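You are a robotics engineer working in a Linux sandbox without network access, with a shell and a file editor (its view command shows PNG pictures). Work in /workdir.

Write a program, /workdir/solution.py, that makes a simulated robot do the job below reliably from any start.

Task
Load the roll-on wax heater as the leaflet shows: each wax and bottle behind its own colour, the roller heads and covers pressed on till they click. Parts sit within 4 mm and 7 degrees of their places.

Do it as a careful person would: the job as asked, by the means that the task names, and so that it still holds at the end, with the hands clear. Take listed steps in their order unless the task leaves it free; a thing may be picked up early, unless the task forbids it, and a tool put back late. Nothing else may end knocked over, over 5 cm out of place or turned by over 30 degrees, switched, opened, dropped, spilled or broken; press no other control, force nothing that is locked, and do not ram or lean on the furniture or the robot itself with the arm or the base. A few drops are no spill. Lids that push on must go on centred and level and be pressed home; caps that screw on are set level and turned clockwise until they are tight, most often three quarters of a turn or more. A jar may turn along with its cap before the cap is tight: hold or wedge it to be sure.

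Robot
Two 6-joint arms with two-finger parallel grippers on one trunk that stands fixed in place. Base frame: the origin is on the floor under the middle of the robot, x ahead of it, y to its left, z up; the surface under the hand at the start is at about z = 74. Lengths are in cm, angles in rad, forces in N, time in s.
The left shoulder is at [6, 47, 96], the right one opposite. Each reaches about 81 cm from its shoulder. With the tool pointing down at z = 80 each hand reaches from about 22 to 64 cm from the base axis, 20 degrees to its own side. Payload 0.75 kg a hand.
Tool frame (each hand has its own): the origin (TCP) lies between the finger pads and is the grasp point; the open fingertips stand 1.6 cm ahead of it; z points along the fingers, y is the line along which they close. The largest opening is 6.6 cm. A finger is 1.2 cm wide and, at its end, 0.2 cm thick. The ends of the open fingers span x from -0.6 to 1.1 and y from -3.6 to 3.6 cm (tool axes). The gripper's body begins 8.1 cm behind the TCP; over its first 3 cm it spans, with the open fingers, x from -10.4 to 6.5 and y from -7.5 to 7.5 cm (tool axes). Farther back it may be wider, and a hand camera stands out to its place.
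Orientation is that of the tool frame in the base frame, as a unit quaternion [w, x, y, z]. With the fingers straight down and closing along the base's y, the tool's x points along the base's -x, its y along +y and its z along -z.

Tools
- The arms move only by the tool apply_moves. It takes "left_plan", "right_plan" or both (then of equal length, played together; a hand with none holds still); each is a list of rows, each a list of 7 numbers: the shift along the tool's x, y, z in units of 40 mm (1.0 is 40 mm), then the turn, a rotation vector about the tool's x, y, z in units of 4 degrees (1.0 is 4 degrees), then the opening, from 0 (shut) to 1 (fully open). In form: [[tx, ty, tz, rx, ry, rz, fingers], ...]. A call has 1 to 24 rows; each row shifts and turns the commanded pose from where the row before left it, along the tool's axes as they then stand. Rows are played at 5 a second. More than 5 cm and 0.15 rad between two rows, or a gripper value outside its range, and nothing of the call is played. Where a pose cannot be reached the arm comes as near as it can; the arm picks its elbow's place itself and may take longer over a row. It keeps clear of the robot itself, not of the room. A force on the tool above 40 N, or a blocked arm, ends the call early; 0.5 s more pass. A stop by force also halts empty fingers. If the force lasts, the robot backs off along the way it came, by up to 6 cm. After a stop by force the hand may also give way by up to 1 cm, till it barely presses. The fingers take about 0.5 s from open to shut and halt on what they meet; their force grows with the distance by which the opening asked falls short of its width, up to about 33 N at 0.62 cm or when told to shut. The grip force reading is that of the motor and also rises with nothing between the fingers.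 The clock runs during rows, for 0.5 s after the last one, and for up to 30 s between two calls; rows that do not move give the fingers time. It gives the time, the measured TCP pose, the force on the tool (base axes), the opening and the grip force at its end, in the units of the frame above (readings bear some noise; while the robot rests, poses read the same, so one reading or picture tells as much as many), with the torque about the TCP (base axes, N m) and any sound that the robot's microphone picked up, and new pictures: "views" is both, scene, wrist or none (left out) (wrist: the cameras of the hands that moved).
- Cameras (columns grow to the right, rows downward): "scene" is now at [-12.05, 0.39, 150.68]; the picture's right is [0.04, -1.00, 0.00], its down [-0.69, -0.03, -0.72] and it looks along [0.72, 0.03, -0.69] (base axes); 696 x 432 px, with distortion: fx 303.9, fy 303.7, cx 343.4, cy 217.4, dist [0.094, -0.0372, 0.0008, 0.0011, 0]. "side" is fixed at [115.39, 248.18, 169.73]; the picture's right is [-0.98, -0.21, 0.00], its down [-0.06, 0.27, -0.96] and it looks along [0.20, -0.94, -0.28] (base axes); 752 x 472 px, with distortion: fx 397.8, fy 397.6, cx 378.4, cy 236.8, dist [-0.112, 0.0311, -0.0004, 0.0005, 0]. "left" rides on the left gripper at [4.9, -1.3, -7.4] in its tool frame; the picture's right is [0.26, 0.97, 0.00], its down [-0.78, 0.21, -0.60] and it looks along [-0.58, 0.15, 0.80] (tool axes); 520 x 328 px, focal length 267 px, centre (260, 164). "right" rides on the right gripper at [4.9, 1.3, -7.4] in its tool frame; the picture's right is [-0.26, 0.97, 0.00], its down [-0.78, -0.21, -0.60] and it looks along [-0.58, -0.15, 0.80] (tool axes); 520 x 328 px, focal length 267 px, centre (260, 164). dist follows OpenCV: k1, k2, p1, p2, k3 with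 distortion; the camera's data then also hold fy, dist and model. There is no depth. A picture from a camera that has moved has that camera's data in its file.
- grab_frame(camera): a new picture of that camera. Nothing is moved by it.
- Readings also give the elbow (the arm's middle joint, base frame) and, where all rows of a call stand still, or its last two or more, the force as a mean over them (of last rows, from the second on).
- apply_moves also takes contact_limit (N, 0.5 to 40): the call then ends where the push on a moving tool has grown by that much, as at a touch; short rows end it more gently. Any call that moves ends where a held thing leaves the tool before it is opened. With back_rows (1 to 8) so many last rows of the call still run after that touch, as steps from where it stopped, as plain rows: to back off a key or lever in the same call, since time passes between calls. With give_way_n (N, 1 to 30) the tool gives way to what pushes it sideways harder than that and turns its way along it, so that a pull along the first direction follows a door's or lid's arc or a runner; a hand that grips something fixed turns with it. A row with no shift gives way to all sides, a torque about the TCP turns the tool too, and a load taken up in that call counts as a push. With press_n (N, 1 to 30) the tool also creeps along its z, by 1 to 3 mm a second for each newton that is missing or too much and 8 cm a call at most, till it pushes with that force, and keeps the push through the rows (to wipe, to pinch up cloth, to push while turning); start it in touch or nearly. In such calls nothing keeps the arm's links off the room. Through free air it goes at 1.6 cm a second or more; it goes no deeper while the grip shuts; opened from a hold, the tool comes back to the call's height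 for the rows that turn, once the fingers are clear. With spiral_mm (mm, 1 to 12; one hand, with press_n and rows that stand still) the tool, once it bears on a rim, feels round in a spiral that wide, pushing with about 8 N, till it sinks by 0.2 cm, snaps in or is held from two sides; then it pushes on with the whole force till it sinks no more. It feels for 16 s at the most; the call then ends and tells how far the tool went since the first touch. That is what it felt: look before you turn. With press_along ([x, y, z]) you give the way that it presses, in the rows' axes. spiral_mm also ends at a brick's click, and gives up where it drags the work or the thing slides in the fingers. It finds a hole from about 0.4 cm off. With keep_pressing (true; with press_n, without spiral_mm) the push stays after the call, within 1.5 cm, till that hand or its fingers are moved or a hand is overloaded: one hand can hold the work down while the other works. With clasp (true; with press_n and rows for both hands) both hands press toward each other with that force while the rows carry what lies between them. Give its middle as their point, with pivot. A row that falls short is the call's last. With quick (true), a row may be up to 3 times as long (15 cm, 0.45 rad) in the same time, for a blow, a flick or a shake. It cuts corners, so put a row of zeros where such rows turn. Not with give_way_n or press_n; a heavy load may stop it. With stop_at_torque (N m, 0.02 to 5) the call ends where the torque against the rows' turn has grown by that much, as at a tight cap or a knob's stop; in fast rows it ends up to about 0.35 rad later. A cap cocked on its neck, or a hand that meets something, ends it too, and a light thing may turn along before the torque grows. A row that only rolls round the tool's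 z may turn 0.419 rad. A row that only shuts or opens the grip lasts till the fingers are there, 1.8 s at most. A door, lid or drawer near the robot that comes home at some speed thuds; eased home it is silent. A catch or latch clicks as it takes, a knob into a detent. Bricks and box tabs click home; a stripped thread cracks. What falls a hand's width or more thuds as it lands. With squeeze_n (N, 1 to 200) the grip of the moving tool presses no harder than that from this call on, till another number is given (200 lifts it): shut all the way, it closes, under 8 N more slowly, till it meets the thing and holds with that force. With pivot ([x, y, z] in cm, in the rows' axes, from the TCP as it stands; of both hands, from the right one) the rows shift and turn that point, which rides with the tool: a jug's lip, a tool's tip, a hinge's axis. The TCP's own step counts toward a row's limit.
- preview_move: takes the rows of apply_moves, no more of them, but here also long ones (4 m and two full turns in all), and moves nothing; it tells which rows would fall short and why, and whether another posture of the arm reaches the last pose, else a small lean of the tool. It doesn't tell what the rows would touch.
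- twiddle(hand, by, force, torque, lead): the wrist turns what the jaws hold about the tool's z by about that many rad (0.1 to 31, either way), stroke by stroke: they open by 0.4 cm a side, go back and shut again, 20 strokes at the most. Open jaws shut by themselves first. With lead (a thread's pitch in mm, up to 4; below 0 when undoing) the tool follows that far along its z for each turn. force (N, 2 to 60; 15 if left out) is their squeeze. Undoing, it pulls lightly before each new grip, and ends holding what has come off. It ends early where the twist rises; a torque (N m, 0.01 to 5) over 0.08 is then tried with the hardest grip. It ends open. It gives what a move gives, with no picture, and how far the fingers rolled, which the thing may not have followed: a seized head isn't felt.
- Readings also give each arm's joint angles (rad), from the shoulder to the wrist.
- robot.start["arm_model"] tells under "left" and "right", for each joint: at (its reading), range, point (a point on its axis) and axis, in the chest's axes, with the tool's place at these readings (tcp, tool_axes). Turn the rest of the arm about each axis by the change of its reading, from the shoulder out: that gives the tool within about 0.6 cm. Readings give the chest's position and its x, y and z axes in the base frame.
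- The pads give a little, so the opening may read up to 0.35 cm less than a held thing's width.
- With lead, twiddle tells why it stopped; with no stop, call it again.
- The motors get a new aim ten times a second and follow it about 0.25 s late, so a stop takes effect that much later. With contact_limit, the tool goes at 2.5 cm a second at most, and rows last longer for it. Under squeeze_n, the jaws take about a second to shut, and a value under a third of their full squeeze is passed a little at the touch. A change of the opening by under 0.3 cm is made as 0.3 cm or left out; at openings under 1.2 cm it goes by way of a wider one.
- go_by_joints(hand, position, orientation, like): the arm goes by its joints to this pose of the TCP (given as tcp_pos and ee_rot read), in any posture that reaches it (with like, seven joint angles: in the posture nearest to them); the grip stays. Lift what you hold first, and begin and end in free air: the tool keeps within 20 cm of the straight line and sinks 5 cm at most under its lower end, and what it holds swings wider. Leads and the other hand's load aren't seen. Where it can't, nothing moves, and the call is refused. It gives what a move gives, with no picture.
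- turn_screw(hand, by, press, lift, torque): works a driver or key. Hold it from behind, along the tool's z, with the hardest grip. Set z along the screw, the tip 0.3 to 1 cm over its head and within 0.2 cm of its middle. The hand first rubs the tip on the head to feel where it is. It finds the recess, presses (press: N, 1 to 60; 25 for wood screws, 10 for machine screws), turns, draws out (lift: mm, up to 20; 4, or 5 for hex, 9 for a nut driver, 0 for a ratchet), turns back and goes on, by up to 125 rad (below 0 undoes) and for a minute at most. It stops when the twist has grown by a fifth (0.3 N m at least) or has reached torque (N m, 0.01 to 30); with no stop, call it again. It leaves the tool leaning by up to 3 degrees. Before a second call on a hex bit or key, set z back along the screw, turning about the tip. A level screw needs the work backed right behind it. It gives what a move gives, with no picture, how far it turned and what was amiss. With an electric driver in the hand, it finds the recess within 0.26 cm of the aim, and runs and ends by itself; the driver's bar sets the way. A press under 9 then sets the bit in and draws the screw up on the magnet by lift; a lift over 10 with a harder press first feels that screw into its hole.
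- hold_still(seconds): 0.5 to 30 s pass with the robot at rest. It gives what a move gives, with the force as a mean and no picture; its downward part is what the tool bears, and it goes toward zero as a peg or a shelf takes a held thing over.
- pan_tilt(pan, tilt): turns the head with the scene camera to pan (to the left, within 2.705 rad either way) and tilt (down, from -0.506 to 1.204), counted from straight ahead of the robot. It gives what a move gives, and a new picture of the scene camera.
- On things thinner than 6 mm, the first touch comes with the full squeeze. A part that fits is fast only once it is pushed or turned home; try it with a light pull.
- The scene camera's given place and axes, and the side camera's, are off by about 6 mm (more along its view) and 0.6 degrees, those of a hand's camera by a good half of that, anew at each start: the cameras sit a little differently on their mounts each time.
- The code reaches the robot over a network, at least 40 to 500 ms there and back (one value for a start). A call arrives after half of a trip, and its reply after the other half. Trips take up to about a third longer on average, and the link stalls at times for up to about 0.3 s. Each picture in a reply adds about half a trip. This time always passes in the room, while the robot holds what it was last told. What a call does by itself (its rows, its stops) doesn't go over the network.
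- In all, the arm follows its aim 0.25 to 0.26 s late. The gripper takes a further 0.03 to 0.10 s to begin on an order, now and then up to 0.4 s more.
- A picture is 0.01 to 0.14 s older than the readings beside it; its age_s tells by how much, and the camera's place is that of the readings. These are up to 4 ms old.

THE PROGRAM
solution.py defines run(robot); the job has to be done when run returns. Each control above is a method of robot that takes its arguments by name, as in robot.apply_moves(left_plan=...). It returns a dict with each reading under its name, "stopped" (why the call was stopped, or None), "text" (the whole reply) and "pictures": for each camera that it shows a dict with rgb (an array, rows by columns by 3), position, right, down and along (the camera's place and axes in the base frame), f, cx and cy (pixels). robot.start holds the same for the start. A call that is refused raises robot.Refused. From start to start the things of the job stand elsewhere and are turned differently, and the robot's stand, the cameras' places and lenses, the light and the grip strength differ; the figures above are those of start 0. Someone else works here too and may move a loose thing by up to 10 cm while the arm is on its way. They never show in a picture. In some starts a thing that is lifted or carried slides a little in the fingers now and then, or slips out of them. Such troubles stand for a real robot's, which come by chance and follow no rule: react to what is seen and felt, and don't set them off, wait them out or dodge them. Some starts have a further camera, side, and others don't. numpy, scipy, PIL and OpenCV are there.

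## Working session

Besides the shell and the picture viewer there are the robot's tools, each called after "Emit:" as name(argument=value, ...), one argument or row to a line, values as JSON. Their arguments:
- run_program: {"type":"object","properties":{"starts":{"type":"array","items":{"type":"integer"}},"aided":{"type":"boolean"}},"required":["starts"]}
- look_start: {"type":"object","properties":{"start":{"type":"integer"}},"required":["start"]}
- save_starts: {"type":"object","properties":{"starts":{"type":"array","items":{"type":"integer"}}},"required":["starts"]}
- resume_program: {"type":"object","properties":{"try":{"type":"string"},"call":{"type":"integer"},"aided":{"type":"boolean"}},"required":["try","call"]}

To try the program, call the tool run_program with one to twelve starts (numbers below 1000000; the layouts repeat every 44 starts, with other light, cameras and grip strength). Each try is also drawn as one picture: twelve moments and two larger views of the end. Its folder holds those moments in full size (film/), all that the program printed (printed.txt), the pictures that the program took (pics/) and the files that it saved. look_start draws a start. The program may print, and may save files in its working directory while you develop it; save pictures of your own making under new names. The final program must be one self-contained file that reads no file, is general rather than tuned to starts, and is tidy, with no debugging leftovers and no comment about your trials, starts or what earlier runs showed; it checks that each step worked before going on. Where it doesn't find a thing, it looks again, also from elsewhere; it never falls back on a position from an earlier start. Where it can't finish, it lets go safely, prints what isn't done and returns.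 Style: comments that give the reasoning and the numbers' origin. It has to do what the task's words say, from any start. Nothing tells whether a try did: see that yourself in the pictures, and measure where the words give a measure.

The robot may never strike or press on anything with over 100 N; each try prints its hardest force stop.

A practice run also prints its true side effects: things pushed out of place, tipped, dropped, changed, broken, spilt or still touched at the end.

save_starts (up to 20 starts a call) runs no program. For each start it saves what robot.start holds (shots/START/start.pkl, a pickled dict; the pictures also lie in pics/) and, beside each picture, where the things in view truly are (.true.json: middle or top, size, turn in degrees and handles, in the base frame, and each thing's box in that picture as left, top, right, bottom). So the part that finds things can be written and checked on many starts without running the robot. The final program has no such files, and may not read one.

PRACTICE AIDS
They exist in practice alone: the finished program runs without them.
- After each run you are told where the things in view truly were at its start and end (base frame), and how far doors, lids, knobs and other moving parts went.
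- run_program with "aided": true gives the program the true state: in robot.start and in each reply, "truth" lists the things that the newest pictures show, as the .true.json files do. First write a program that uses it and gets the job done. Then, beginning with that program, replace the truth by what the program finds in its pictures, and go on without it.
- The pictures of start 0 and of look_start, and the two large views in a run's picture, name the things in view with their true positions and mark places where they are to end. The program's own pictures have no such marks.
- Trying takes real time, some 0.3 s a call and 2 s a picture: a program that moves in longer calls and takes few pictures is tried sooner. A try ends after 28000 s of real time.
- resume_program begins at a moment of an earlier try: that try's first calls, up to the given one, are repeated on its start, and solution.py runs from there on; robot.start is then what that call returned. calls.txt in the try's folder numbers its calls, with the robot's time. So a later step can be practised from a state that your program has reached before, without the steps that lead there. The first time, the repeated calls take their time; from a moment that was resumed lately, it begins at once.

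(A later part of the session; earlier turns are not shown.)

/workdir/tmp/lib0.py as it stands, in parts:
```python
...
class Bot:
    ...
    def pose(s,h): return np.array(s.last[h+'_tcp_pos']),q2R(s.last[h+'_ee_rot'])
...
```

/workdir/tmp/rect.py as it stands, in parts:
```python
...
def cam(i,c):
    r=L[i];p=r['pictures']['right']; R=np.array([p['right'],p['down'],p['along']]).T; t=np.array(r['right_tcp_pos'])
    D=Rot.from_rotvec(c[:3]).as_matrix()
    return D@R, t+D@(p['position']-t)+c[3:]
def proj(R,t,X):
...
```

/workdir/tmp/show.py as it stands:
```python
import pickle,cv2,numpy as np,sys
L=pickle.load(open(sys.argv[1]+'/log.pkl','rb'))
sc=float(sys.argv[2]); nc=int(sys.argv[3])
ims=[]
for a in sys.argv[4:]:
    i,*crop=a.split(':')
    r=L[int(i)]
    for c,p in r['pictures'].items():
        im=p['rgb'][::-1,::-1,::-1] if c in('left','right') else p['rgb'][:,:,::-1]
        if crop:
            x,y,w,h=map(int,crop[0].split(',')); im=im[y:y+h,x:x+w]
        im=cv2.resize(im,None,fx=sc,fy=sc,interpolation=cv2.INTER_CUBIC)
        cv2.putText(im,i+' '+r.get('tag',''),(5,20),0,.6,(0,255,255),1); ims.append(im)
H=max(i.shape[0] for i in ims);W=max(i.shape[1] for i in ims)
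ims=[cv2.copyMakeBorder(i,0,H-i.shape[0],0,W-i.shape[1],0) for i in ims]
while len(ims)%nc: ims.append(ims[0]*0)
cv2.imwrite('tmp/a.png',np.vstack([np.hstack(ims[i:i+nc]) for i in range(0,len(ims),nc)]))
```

View /workdir/tmp/a.png

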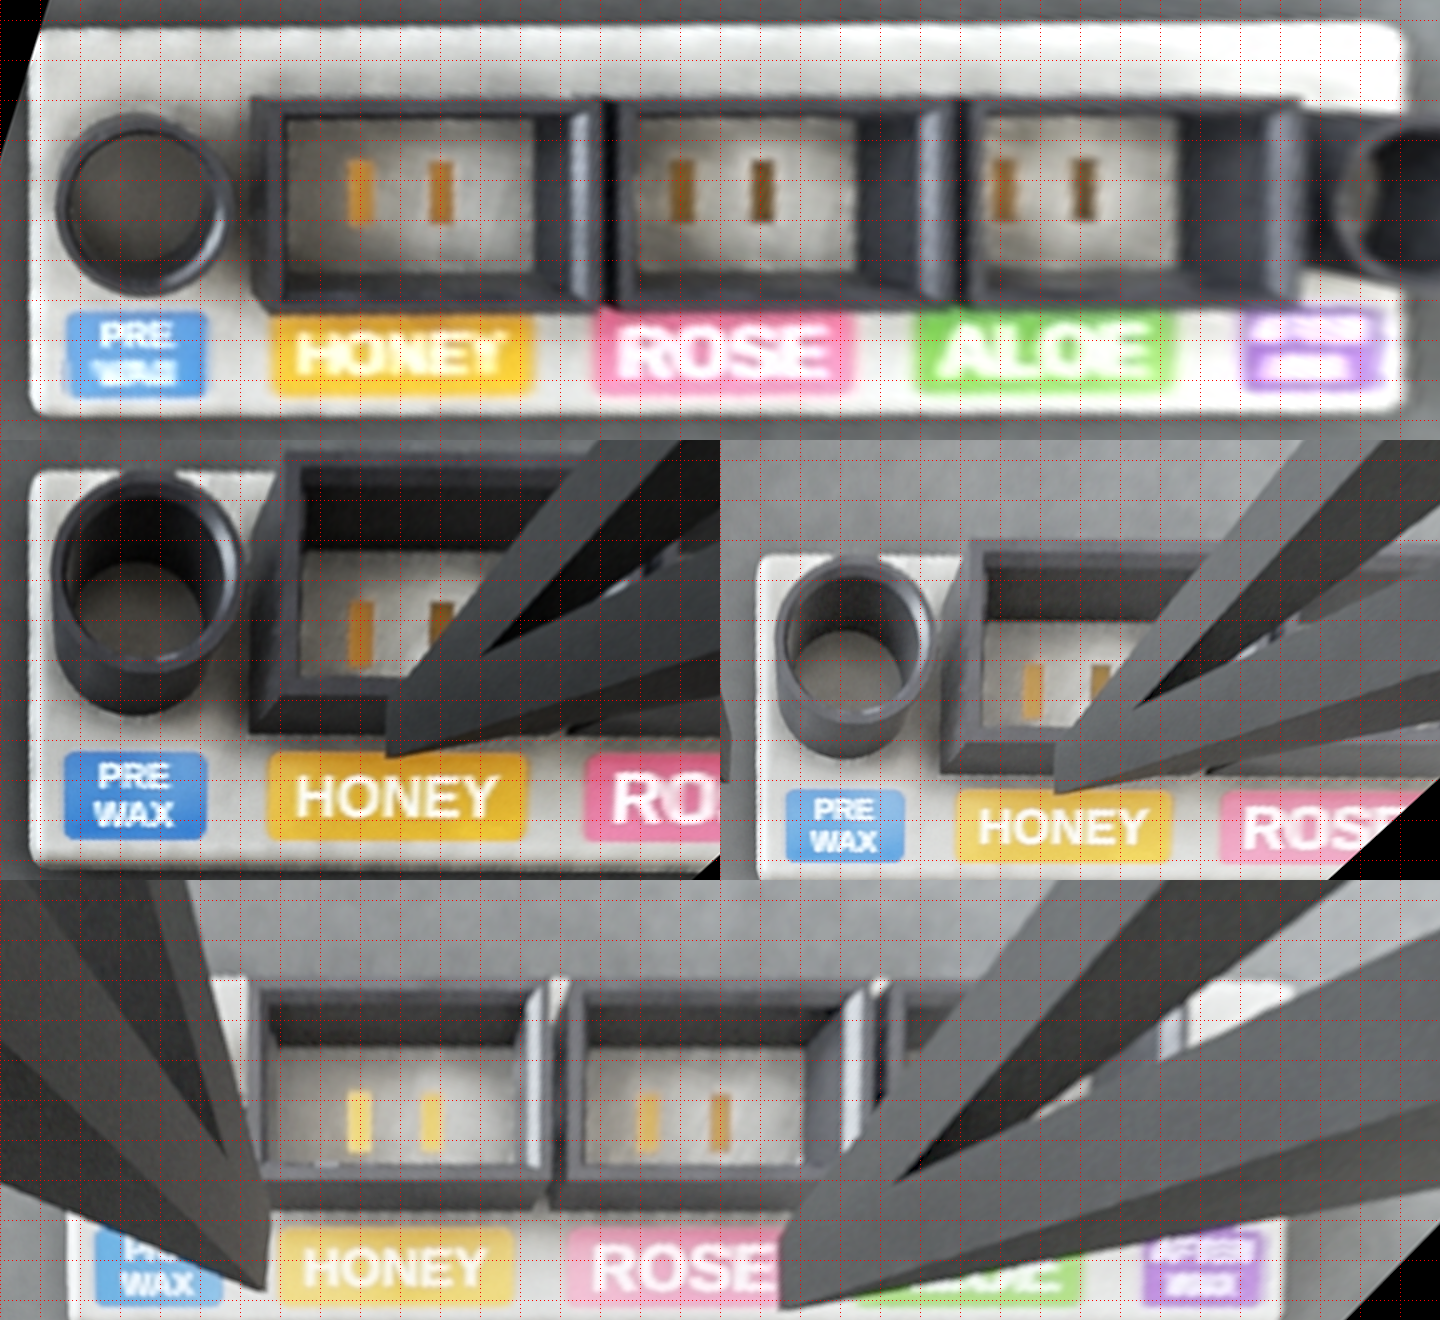

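```bash
cd /workdir; mkdir -p src; cat > src/a_geom.py <<'E'
import numpy as np
import cv2
from scipy.spatial.transform import Rotation

# ---------------------------------------------------------------- geometry
# Lengths are cm and angles degrees unless a name or comment says otherwise.
EX, EY, EZ = np.eye(3)


def unit(v):
    return v / np.maximum(np.linalg.norm(v, axis=-1, keepdims=True), 1e-12)


def turn(axis, degrees):
    return Rotation.from_rotvec(np.radians(degrees) * unit(np.asarray(axis, float))).as_matrix()


def rotvec(R):
    return Rotation.from_matrix(R).as_rotvec()


def wrap(degrees, period=360.0):
    return (degrees + period / 2) % period - period / 2


class Pose:
    """A rigid placement: rotation matrix R and position p."""

    def __init__(self, p=(0, 0, 0), R=np.eye(3)):
        self.p, self.R = np.array(p, float), np.array(R, float)

    def __mul__(self, other):
        return Pose(self.p + self.R @ other.p, self.R @ other.R)

    def inverse(self):
        return Pose(-self.R.T @ self.p, self.R.T)

    def carry(self, points):
        return np.asarray(points, float) @ self.R.T + self.p

    def shifted(self, shift):
        return Pose(self.p + shift, self.R)

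    def moved(self, twist):
        """Turned about its own origin by twist[:3] (rad), shifted by twist[3:]; base axes."""
        return Pose(self.p + twist[3:], Rotation.from_rotvec(twist[:3]).as_matrix() @ self.R)

    def twist_from(self, other):
        return np.r_[rotvec(self.R @ other.R.T), self.p - other.p]

    @property
    def yaw(self):
        return np.degrees(np.arctan2(self.R[1, 0], self.R[0, 0]))

    @property
    def lean(self):
        return np.degrees(np.arccos(np.clip(self.R[2, 2], -1, 1)))


def standing(x, y, z, yaw):
    return Pose((x, y, z), turn(EZ, yaw))


def sigmas(lean, yaw, across, height):
    """Standard deviations of a twist from those of lean, yaw (degrees), place and height."""
    return np.r_[np.radians([lean, lean, yaw]), across, across, height]

E
cat > src/b_shapes.py <<'E'

# ------------------------------------------------------------------ shapes
class Shape:
    """What a thing shows to a camera: its edges, and the convex blocks that hide what is behind.

    The origin is the middle of the foot, x runs along the length and z is up. Each edge sample
    has a direction and a contrast: +1 where the side given by `side` is the brighter one, -1
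    where it is the darker one, 0 where that depends on light and background."""
    SPACING = 0.6

    def __init__(self):
        self.samples, self.blocks, self.cylinders, self.patches = [], [], [], []

    def line(self, a, b, side=(0, 0, 0), contrast=0, weight=1.0, margin=0.25):
        a, b = np.array(a, float), np.array(b, float)
        length = np.linalg.norm(b - a)
        count = max(1, int(round((length - 2 * margin) / self.SPACING)))
        for s in margin + (np.arange(count) + 0.5) / count * (length - 2 * margin):
            self.samples.append(np.r_[a + (b - a) * s / length, (b - a) / length, side, contrast, weight])

    def rectangle(self, size, z, at=(0, 0), **edge):
        corners = [np.array([at[0] + i * size[0] / 2, at[1] + j * size[1] / 2, z])
                   for i, j in ((-1, -1), (1, -1), (1, 1), (-1, 1))]
        for a, b in zip(corners, corners[1:] + corners[:1]):
            self.line(a, b, side=np.cross(EZ, unit(b - a)), **edge)

    def uprights(self, size, low, high, at=(0, 0), **edge):
        for i in (-1, 1):
            for j in (-1, 1):
                x, y = at[0] + i * size[0] / 2, at[1] + j * size[1] / 2
                self.line((x, y, low), (x, y, high), **edge)

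    def circle(self, radius, z, at=(0, 0), contrast=0, weight=1.0):
        for a in np.linspace(0, 2 * np.pi, int(2 * np.pi * radius / self.SPACING), endpoint=False):
            out = np.array([np.cos(a), np.sin(a), 0])
            self.samples.append(np.r_[(*at, z) + radius * out, np.cross(EZ, out), -out, contrast, weight])

    def block(self, size, low, high, at=(0, 0)):
        self.blocks.append((at[0], at[1], size[0] / 2, size[1] / 2, low, high, False))

    def cylinder(self, radius, low, high, at=(0, 0), solid=True):
        self.cylinders.append((at[0], at[1], radius, low, high))
        if solid:
            self.blocks.append((at[0], at[1], radius, radius, low, high, True))

    def box(self, size, low, high, at=(0, 0), **edge):
        self.block(size, low, high, at)
        self.rectangle(size, low, at, **edge)
        self.rectangle(size, high, at, **edge)
        self.uprights(size, low, high, at, **edge)

    def walls(self, outer, inner, low, high, at=(0, 0)):
        for s in (-1, 1):
            self.block(((outer[0] - inner[0]) / 2, outer[1]), low, high,
                       (at[0] + s * (outer[0] + inner[0]) / 4, at[1]))
            self.block((outer[0], (outer[1] - inner[1]) / 2), low, high,
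                       (at[0], at[1] + s * (outer[1] + inner[1]) / 4))

    def finish(self):
        self.samples, self.blocks = np.array(self.samples), np.array(self.blocks, float).reshape(-1, 7)
        return self

    def edges(self, eye):
        """The edge samples, with the outlines of round parts as seen from `eye` (own axes)."""
        rows = [self.samples]
        for x, y, radius, low, high in self.cylinders:
            towards = np.array([eye[0] - x, eye[1] - y, 0])
            distance = np.linalg.norm(towards)
            if distance > 1.2 * radius:
                for s in (-1, 1):
                    out = turn(EZ, s * np.degrees(np.arccos(radius / distance))) @ towards / distance
                    for z in np.arange(low + 0.4, high - 0.3, self.SPACING):
                        rows.append([np.r_[(x, y, z) + radius * out, EZ, -out, 0, 1]])
        return np.vstack(rows)

    def hides(self, eye, points):
        """Which points lie behind a block as seen from `eye` (all in own axes).

        The blocks count 0.3 mm smaller, so that a point on a near edge is not hidden by them."""
        hidden = np.zeros(len(points), bool)
        if not len(self.blocks) or not len(points):
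            return hidden
        b = self.blocks
        ray = points - eye
        ray = np.where(np.abs(ray) < 1e-9, 1e-9, ray)[:, None]
        low = np.c_[b[:, :2] - b[:, 2:4], b[:, 4]] + 0.03
        high = np.c_[b[:, :2] + b[:, 2:4], b[:, 5]] - 0.03
        t0, t1 = (low - eye) / ray, (high - eye) / ray
        enter, leave = np.minimum(t0, t1).max(2), np.maximum(t0, t1).min(2)
        for k in np.flatnonzero(b[:, 6]):
            d, o = ray[:, 0, :2], eye[:2] - b[k, :2]
            a, mid = (d * d).sum(1), -d @ o
            square = mid ** 2 - a * (o @ o - (b[k, 2] - 0.03) ** 2)
            root = np.sqrt(np.maximum(square, 0))
            enter[:, k] = np.maximum(enter[:, k], (mid - root) / a)
            leave[:, k] = np.where(square > 0, np.minimum(leave[:, k], (mid + root) / a), -1)
        return ((enter < leave) & (enter < 1) & (leave > 0)).any(1)

E
cat > src/c_view.py <<'E'

# ------------------------------------------------------------------ vision
class View:
    """One picture. `frame` is the tool (or head camera) it was taken from; a fit corrects it."""

    def __init__(self, picture, frame, spread, mask=None):
        self.rgb = picture["rgb"]
        self.image = self.rgb.astype(np.float32)
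        self.height, self.width = self.rgb.shape[:2]
        self.focal = np.array([picture["f"], picture.get("fy", picture["f"])])
        self.centre = np.array([picture["cx"], picture["cy"]]) + CENTRE
        self.dist = np.array(picture.get("dist", np.zeros(5)), float)
        axes = Rotation.from_matrix(np.array([picture[k] for k in ("right", "down", "along")]).T)
        self.read = frame
        self.mount = frame.inverse() * Pose(picture["position"], axes.as_matrix())
        self.frame = self.prior = frame
        self.spread = spread
        self.free = np.ones((self.height, self.width), bool) if mask is None else mask

    @property
    def camera(self):
        return self.frame * self.mount

    def project(self, points):
        """Pixels and depths of points in the base frame."""
        local = self.camera.inverse().carry(points)
        xy = local[..., :2] / np.maximum(local[..., 2:], 0.1)
        if self.dist.any():
            k1, k2, p1, p2, k3 = self.dist[:5]
            x, y = xy[..., 0], xy[..., 1]
            r2 = np.minimum(x * x + y * y, 2.5)
            scale = 1 + r2 * (k1 + r2 * (k2 + r2 * k3))
            xy = np.stack([x * scale + 2 * p1 * x * y + p2 * (r2 + 2 * x * x),
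                           y * scale + p1 * (r2 + 2 * y * y) + 2 * p2 * x * y], -1)
        return xy * self.focal + self.centre, local[..., 2]

    def slopes(self, points):
        """How the pixels change with the points: one 2 x 3 matrix each."""
        pixels, _ = self.project(points)
        return np.stack([self.project(points + 0.01 * e)[0] - pixels for e in np.eye(3)], -1) / 0.01

    def ground(self, pixels, z):
        """Where the rays of these pixels meet the level z."""
        flat = (np.asarray(pixels, float).reshape(-1, 1, 2) - self.centre) / self.focal
        xy = cv2.undistortPoints(flat, np.eye(3), self.dist).reshape(-1, 2)
        camera = self.camera
        rays = np.c_[xy, np.ones(len(xy))] @ camera.R.T
        return camera.p + rays * ((z - camera.p[2]) / rays[:, 2:])

    def sees(self, pixels, depth, margin=3):
        """Which projected points are inside the picture and clear of the hand's own fingers."""
        x, y = np.round(pixels[..., 0]).astype(int), np.round(pixels[..., 1]).astype(int)
        inside = (depth > 2) & (x >= margin) & (y >= margin) \
            & (x < self.width - margin) & (y < self.height - margin)
        return inside & self.free[np.clip(y, 0, self.height - 1), np.clip(x, 0, self.width - 1)]

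    def sample(self, pixels, image=None):
        """Interpolated values at an array of pixels."""
        image = self.image if image is None else image
        flat = pixels.reshape(len(pixels), -1, 2).astype(np.float32)
        values = cv2.remap(image, flat[..., 0], flat[..., 1], cv2.INTER_CUBIC,
                           borderMode=cv2.BORDER_REPLICATE)
        return values.reshape(pixels.shape[:-1] + image.shape[2:])


class Body:
    """A shape with its present best pose, and how far that may be off (None: taken as it is)."""

    def __init__(self, shape, pose, spread=None):
        self.shape, self.pose, self.prior, self.spread = shape, pose, pose, spread


class Trace:
    """The edges of one body that one view can see, and the picture's steps across them."""
    STEP = 0.5

    def __init__(self, view, body, bodies):
        self.view, self.body = view, body
        eye = view.camera.p
        rows = body.shape.edges(body.pose.inverse().carry(eye))
        points = body.pose.carry(rows[:, :3])
        keep = view.sees(*view.project(points))
        self.index = np.flatnonzero(keep)
        rows, points = rows[keep], points[keep]
        for other in bodies:
            back = other.pose.inverse()
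            keep = ~other.shape.hides(back.carry(eye), back.carry(points))
            rows, points, self.index = rows[keep], points[keep], self.index[keep]
        slopes = view.slopes(points)
        along = np.einsum("nij,nj->ni", slopes, rows[:, 3:6] @ body.pose.R.T)
        side = np.einsum("nij,nj->ni", slopes, rows[:, 6:9] @ body.pose.R.T)
        self.local = rows[:, :3]
        self.pixels = view.project(points)[0]
        self.length = np.linalg.norm(along, axis=1) * Shape.SPACING
        self.along = unit(along)
        self.normal = self.along[:, ::-1] * (1, -1)
        self.contrast = rows[:, 9] * np.sign((side * self.normal).sum(1))
        # A sample that is foreshortened to a few pixels tells less than a long one.
        self.weight = rows[:, 10] * np.clip(self.length / 6, 0, 1)

    def __len__(self):
        return len(self.local)

    def search(self, reach):
        """Finds the steps of colour within `reach` pixels of each sample, to a part of a pixel."""
        offsets = np.arange(-reach - 1.5, reach + 1.51, self.STEP)
        taps = np.linspace(-0.5, 0.5, 5)[:, None] * np.clip(self.length, 3, 12)[:, None, None]
        grid = self.pixels[:, None, None] + taps[:, :, None] * self.along[:, None, None] \
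            + offsets[:, None] * self.normal[:, None, None]
        profile = self.view.sample(grid).mean(1)
        change = (profile[:, 3:] + profile[:, 2:-1] - profile[:, 1:-2] - profile[:, :-3]) / 2
        bright = change.mean(2)
        strength = np.sqrt((change ** 2).mean(2))
        left, mid, right = strength[:, :-2], strength[:, 1:-1], strength[:, 2:]
        peak = (mid > left) & (mid >= right) & (bright[:, 1:-1] * self.contrast[:, None] >= 0)
        between = 0.5 * (left - right) / np.minimum(left - 2 * mid + right, -1e-6)
        self.found = (offsets[2:-3] + self.STEP / 2) + self.STEP * np.clip(between, -0.5, 0.5)
        # Grain gives steps of some 3 grey levels; beside a strong step, a weak one is its halo.
        nearby = cv2.dilate(mid, np.ones((1, 11), np.uint8))
        self.belief = peak * mid ** 2 / (mid ** 2 + 7.0 ** 2) * (mid / np.maximum(nearby, 1e-3)) ** 2

    def misfit(self, blur):
        """For each sample: how far the likeliest step lies from the model's edge, and its worth."""
        points = self.body.pose.carry(self.local)
        at = ((self.view.project(points)[0] - self.pixels) * self.normal).sum(1)
        gap = self.found - at[:, None]
        odds = self.belief * np.exp(-0.5 * (gap / blur) ** 2)
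        total = odds.sum(1)
        return points, (odds * gap).sum(1) / np.maximum(total, 1e-9), total / (total + 0.15)


def fit(views, bodies, blurs=(3, 2, 1.3, 0.8), pairs=()):
    """Moves the views and the free bodies till the model's edges lie on the pictures' steps.

    Gauss-Newton on all twists at once, each held to its prior by its spread. `blurs` is how many
    pixels a step may lie off in each round. `pairs` adds (view, body, own points, pixels, sigma).
    Leaves on each body `support`, the share of its visible edges found, and `doubt`, the standard
    deviations of its twist; returns the amount of edge found."""
    free = [b for b in bodies if b.spread is not None]
    slot = {id(x): slice(6 * k, 6 * k + 6) for k, x in enumerate(list(views) + free)}
    stiffness = np.concatenate([1 / x.spread ** 2 for x in list(views) + free])
    traces = []

    def add(view, body, points, slopes, gap, weight):
        J = np.zeros((len(gap), len(stiffness)))
        J[:, slot[id(view)]] = -np.c_[np.cross(points - view.frame.p, slopes), slopes]
        if body.spread is not None:
            J[:, slot[id(body)]] = np.c_[np.cross(points - body.pose.p, slopes), slopes]
        return J.T @ (J * weight[:, None]), J.T @ (weight * gap)

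    for blur in blurs:
        traces = [t for t in (Trace(v, b, bodies) for v in views for b in bodies) if len(t)] if blur else []
        for t in traces:
            t.search(2.5 * blur + 1)
        for _ in range(4):
            A = np.diag(stiffness)
            b = -stiffness * np.concatenate([v.frame.twist_from(v.prior) for v in views]
                                            + [x.pose.twist_from(x.prior) for x in free])
            terms = []
            for t in traces:
                points, gap, worth = t.misfit(blur)
                slopes = np.einsum("ni,nij->nj", t.normal, t.view.slopes(points))
                # Neighbouring samples err together, so each counts as if it were 1.5 blurs off.
                terms.append(add(t.view, t.body, points, slopes, gap, worth * t.weight / (1.5 * blur) ** 2))
            for view, body, local, pixels, sigma in pairs:
                points = body.pose.carry(local)
                gap = (pixels - view.project(points)[0]).ravel()
                terms.append(add(view, body, points.repeat(2, 0), view.slopes(points).reshape(-1, 3),
                                 gap, np.full(len(gap), sigma ** -2.0)))
            for dA, db in terms:
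                A, b = A + dA, b + db
            step = np.linalg.solve(A, b)
            for v in views:
                v.frame = v.frame.moved(step[slot[id(v)]])
            for x in free:
                x.pose = x.pose.moved(step[slot[id(x)]])
    doubt = np.sqrt(np.diag(np.linalg.inv(A)))
    for x in list(views) + free:
        x.doubt = doubt[slot[id(x)]]
    amount = 0.0
    for body in bodies:
        mine = [t for t in traces if t.body is body]
        found = sum((t.misfit(0.7)[2] * t.weight).sum() for t in mine)
        body.shown = sum(t.weight.sum() for t in mine)
        body.support = found / max(body.shown, 1e-9)
        amount += found
    return amount

E
cat > tmp/dev.py <<'E'
import pickle,json,sys,time
CENTRE=-0.5
for f in ('a_geom','b_shapes','c_view'): exec(open(f'/workdir/src/{f}.py').read())
def tool(r,h):
    q=r[h+'_ee_rot']; return Pose(r[h+'_tcp_pos'],Rotation.from_quat([*q[1:],q[0]]).as_matrix())
def draw(view,bodies,sc=3,crop=None,flip=True,text='',gamma=.8):
    im=cv2.resize((255*(view.rgb[:,:,::-1]/255.)**gamma).astype('u1'),None,fx=sc,fy=sc,interpolation=cv2.INTER_CUBIC)
    for b in bodies:
        t=Trace(view,b,bodies)
        if not len(t): continue
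        t.search(3); w=t.misfit(.7)[2]
        for p,a,k in zip(t.pixels,t.along,w):
            p=(p+.5)*sc-.5
            cv2.line(im,tuple(((p-a*2)*8).astype(int)),tuple(((p+a*2)*8).astype(int)),(0,255,255) if k>.5 else (0,0,255),1,cv2.LINE_AA,3)
    if flip: im=im[::-1,::-1]
    if crop: x,y,w,h=[int(c*sc) for c in crop]; im=im[y:y+h,x:x+w]
    im=np.ascontiguousarray(im); cv2.putText(im,text,(5,20),0,.6,(0,255,255),1)
    return im
def mont(ims,nc,name='/workdir/tmp/a.png'):
    H=max(i.shape[0] for i in ims);W=max(i.shape[1] for i in ims)
    ims=[cv2.copyMakeBorder(i,0,H-i.shape[0],0,W-i.shape[1],0) for i in ims]
    while len(ims)%nc: ims.append(ims[0]*0)
    cv2.imwrite(name,np.vstack([np.hstack(ims[i:i+nc]) for i in range(0,len(ims),nc)]))
np.set_printoptions(precision=2,suppress=True,linewidth=200)
E
cat > tmp/fing.py <<'E'
exec(open('/workdir/tmp/dev.py').read())
# the finger's silhouette over many starts
for h in ('left','right'):
    ims=[pickle.load(open(f'shots/{s}/start.pkl','rb'))['pictures'][h]['rgb'] for s in range(40)]
    a=np.array(ims).astype('f4')
    sd=a.std(0).mean(2)
    globals()[h]=cv2.resize(np.clip(a.mean(0)*2,0,255).astype('u1')[::-1,::-1,::-1],None,fx=1.5,fy=1.5)
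L=pickle.load(open('runs/004_start0/log.pkl','rb'))
o=[left,right]
for i in (40,41,42,43):
    print(L[i]['right_opening'])
    im=L[i]['pictures']['right']['rgb'][::-1,::-1,::-1]
    o.append(cv2.resize((255*(im/255.)**.5).astype('u1'),None,fx=1.5,fy=1.5))
mont(o,2)
E
python3 tmp/fing.py
```

```text
6.59
4.0
2.0
0.0
```

View /workdir/tmp/a.png

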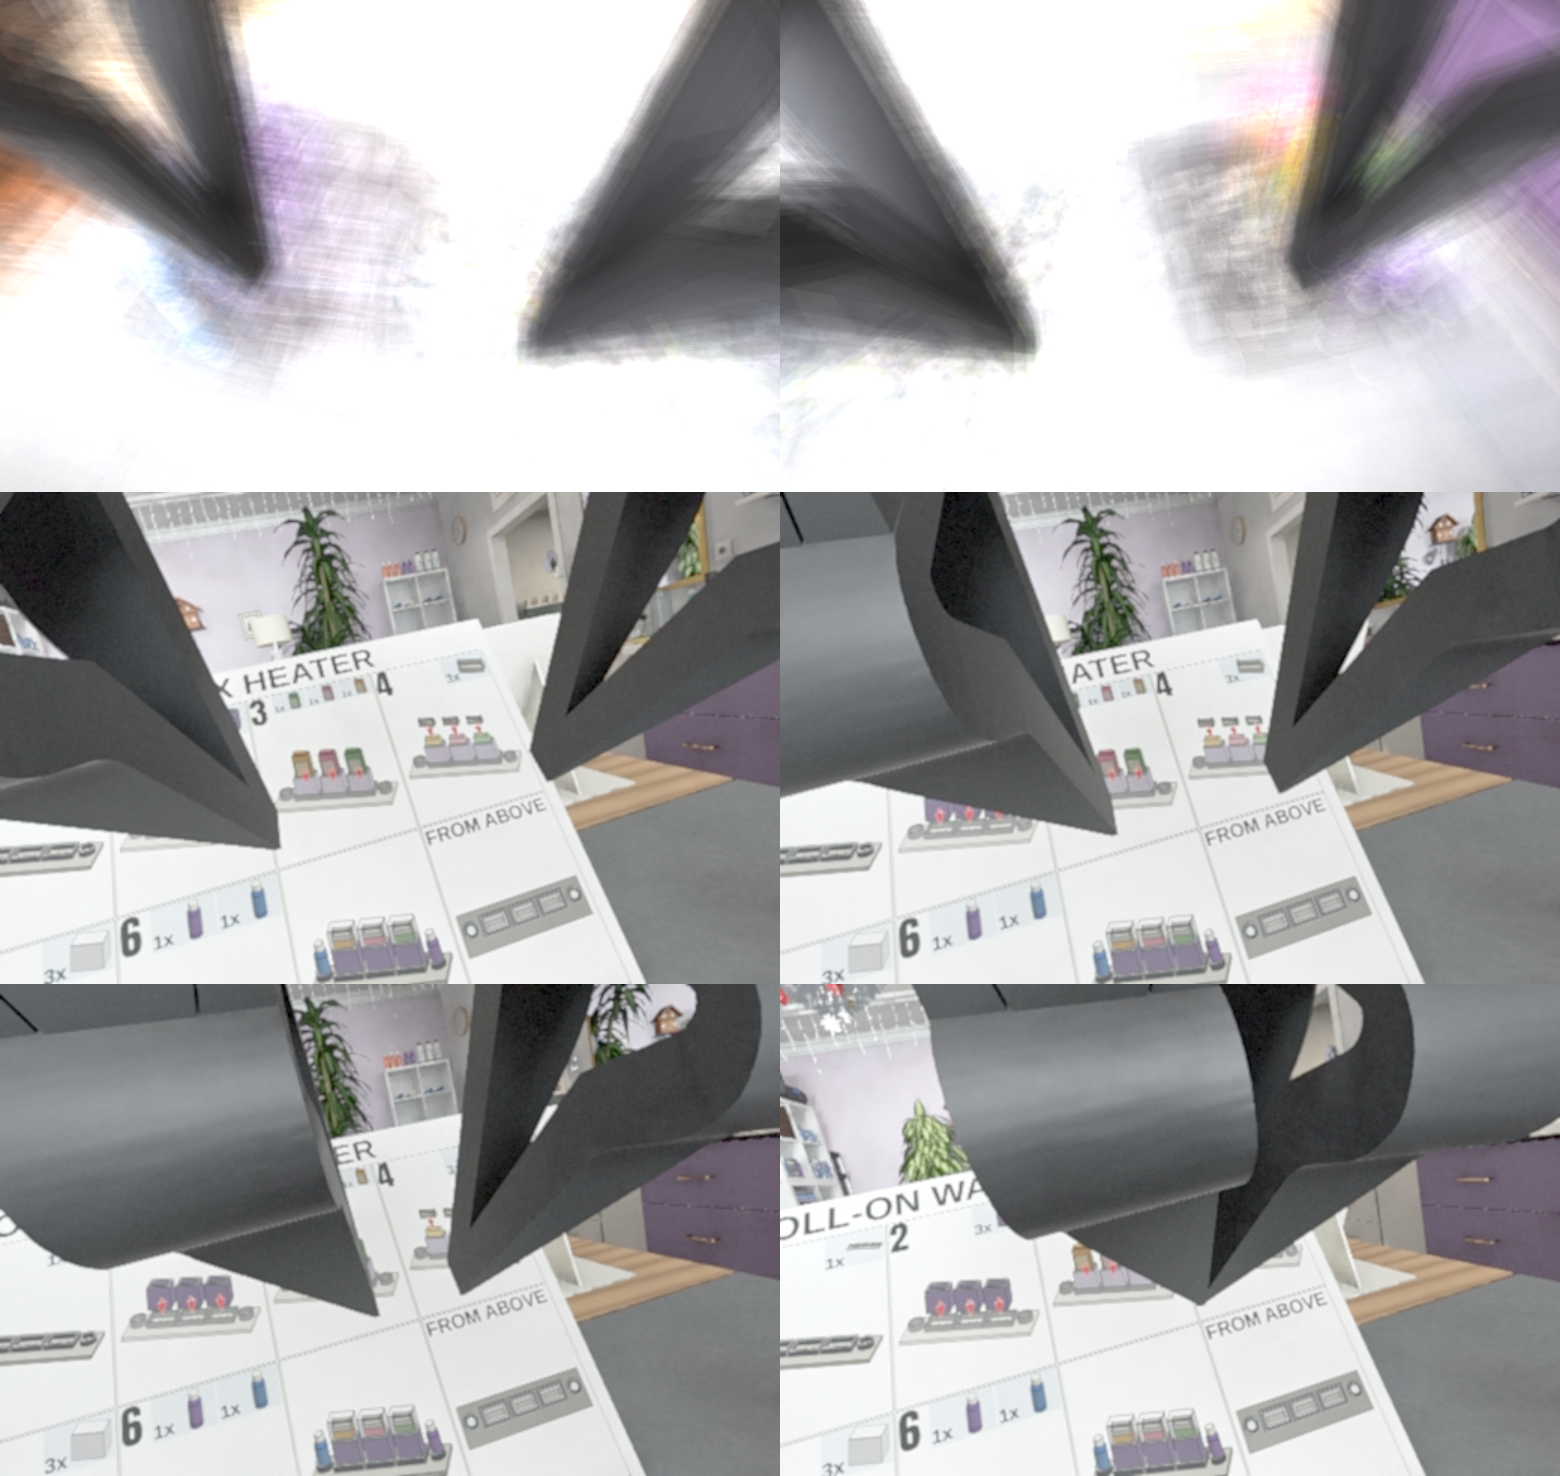

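```bash
cd /workdir; cat > tmp/fing2.py <<'E'
exec(open('/workdir/tmp/dev.py').read())
from scipy.optimize import least_squares
L=pickle.load(open('runs/004_start0/log.pkl','rb'))
def un(p,off): return np.array([519-((p[0]-off[0]+.5)/1.5-.5),327-((p[1]-off[1]+.5)/1.5-.5)])
r=L[40]; v=View(r['pictures']['right'],tool(r,'right'),None); v.frame=Pose()
print(v.mount.p,v.mount.R)
A=[(6.59,1,(280,849),(0,492)),(6.59,-1,(547,780),(0,492)),(4,1,(1117,834),(780,492)),(4,-1,(1281,792),(780,492)),(2,1,(378,1316),(0,984)),(2,-1,(462,1295),(0,984))]
B=[(6.59,1,(277,815),(0,492)),(6.59,-1,(531,752),(0,492)),(4,1,(1113,802),(780,492)),(4,-1,(1264,763),(780,492)),(2,-1,(447,1262),(0,984))]
for S in (A,B):
    f=lambda x:np.concatenate([v.project(np.array([x[0],s*(o/2+x[1])+x[3],x[2]]))[0]-un(p,off) for o,s,p,off in S])
    s=least_squares(f,[0,0,1,0]);print(s.x,s.fun)
# lines: inner edge, outer edge
I=[(6.59,1,(110,492),(0,492)),(6.59,-1,(580,492),(0,492)),(4,1,(983,492),(780,492)),(4,-1,(1310,492),(780,492)),(2,-1,(472,984),(0,984))]
for o,s,p,off in I:
    c=v.camera; d=c.R@np.r_[(un(p,off)-v.centre)/267,1]; print(o,s,c.p+d*(s*o/2-c.p[1])/d[1])
O=[(4,1,(855,779),(780,492)),(2,1,(178,1253),(0,984)),(0,1,(1062,1232),(780,984))]
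f=lambda x:np.concatenate([v.project(np.array([x[0],s*(o/2+x[1]),x[2]]))[0]-un(p,off) for o,s,p,off in O])
s=least_squares(f,[0,0,1]);print(s.x,s.fun)
E
python3 tmp/fing2.py; python3 tmp/show.py runs/004_start0 6 2 2:190,90,150,150 4:190,90,150,150
```

```text
[ 4.98  1.31 -7.36] [[-0.26 -0.78 -0.57]
 [ 0.97 -0.21 -0.15]
 [-0.   -0.59  0.8 ]]
[ 1.06  0.06  1.43 -0.51] [ 0.05  1.   -0.58 -1.12  0.48  0.23  0.41 -0.9  -0.13  0.42 -0.27  0.22]
[ 0.31 -0.05  1.17 -0.46] [ 0.07  1.73 -0.32 -0.86  0.71  1.58 -0.41 -0.78 -0.11 -1.91]
6.59 1 [-1.19  3.29 -5.15]
6.59 -1 [-0.82 -3.29 -4.61]
4 1 [ 0.26  2.   -5.58]
4 -1 [-0.17 -2.   -5.  ]
2 -1 [ 0.15 -1.   -5.23]
[ 2.27  1.78 -3.95] [ 0.67 -1.56 -1.92  1.04  1.27  0.6 ]
```

View /workdir/tmp/a.png

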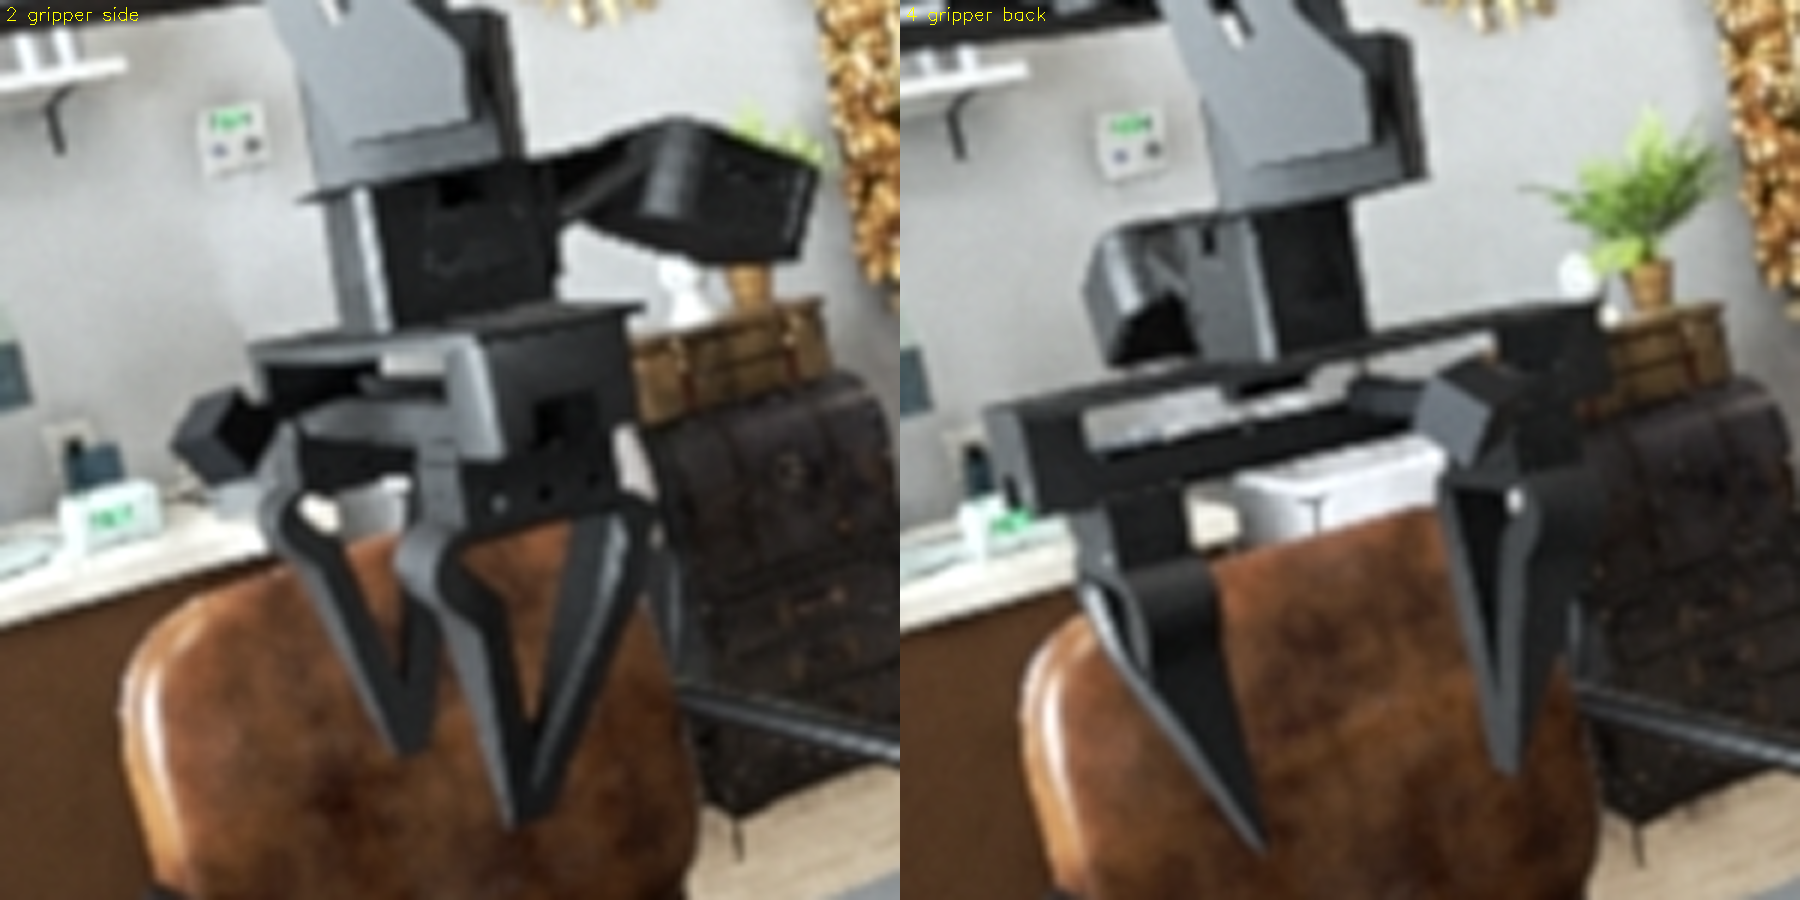

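```bash
cd /workdir; cat > tmp/fing3.py <<'E'
exec(open('/workdir/tmp/dev.py').read())
ims=[]
for h in ('left','right'):
    P=[];R=[]
    for s in range(40):
        r=pickle.load(open(f'shots/{s}/start.pkl','rb'))
        v=View(r['pictures'][h],tool(r,h),None); v.frame=Pose(); P.append(v.mount.p); R.append(v.mount.R)
        if s<12:
            im=cv2.resize((255*(v.rgb[:,:,::-1]/255.)**.6).astype('u1'),None,fx=3,fy=3)
            for sg in (-1,1):
                p=v.project(np.array([1.08,sg*3.33,1.55]))[0]; cv2.circle(im,tuple(((p+.5)*3).astype(int)),3,(0,255,255),-1)
            im=im[::-1,::-1]
            y0=(140,190) if h=='left' else (190,140)
            ims.append(np.hstack([im[y0[0]*3:y0[0]*3+200,140*3:140*3+190],im[y0[1]*3:y0[1]*3+200,320*3:320*3+190]]))
    P=np.array(P); print(h,P.mean(0),P.std(0)); print(P[:8]); M=Rotation.from_matrix(R).mean(); print(M.as_matrix().round(4),np.degrees((M.inv()*Rotation.from_matrix(R)).as_rotvec().std(0)))
mont(ims[:8]+ims[12:20],4)
E
python3 tmp/fing3.py
```

```text
left [ 4.86 -1.28 -7.44] [0.04 0.05 0.02]
[[ 4.85 -1.21 -7.47]
 [ 4.86 -1.19 -7.46]
 [ 4.97 -1.39 -7.39]
 [ 4.9  -1.27 -7.42]
 [ 4.88 -1.37 -7.47]
 [ 4.86 -1.25 -7.43]
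 [ 4.82 -1.25 -7.42]
 [ 4.84 -1.23 -7.44]]
[[ 0.26 -0.78 -0.58]
 [ 0.97  0.21  0.15]
 [-0.   -0.6   0.8 ]] [0.06 0.07 0.06]
right [ 4.86  1.3  -7.29] [0.06 0.05 0.02]
[[ 4.93  1.34 -7.27]
 [ 4.94  1.34 -7.3 ]
 [ 4.8   1.25 -7.28]
 [ 4.92  1.27 -7.3 ]
 [ 4.77  1.26 -7.27]
 [ 4.9   1.28 -7.3 ]
 [ 4.86  1.33 -7.32]
 [ 4.91  1.31 -7.31]]
[[-0.26 -0.78 -0.58]
 [ 0.97 -0.21 -0.15]
 [ 0.   -0.6   0.8 ]] [0.07 0.08 0.06]
```

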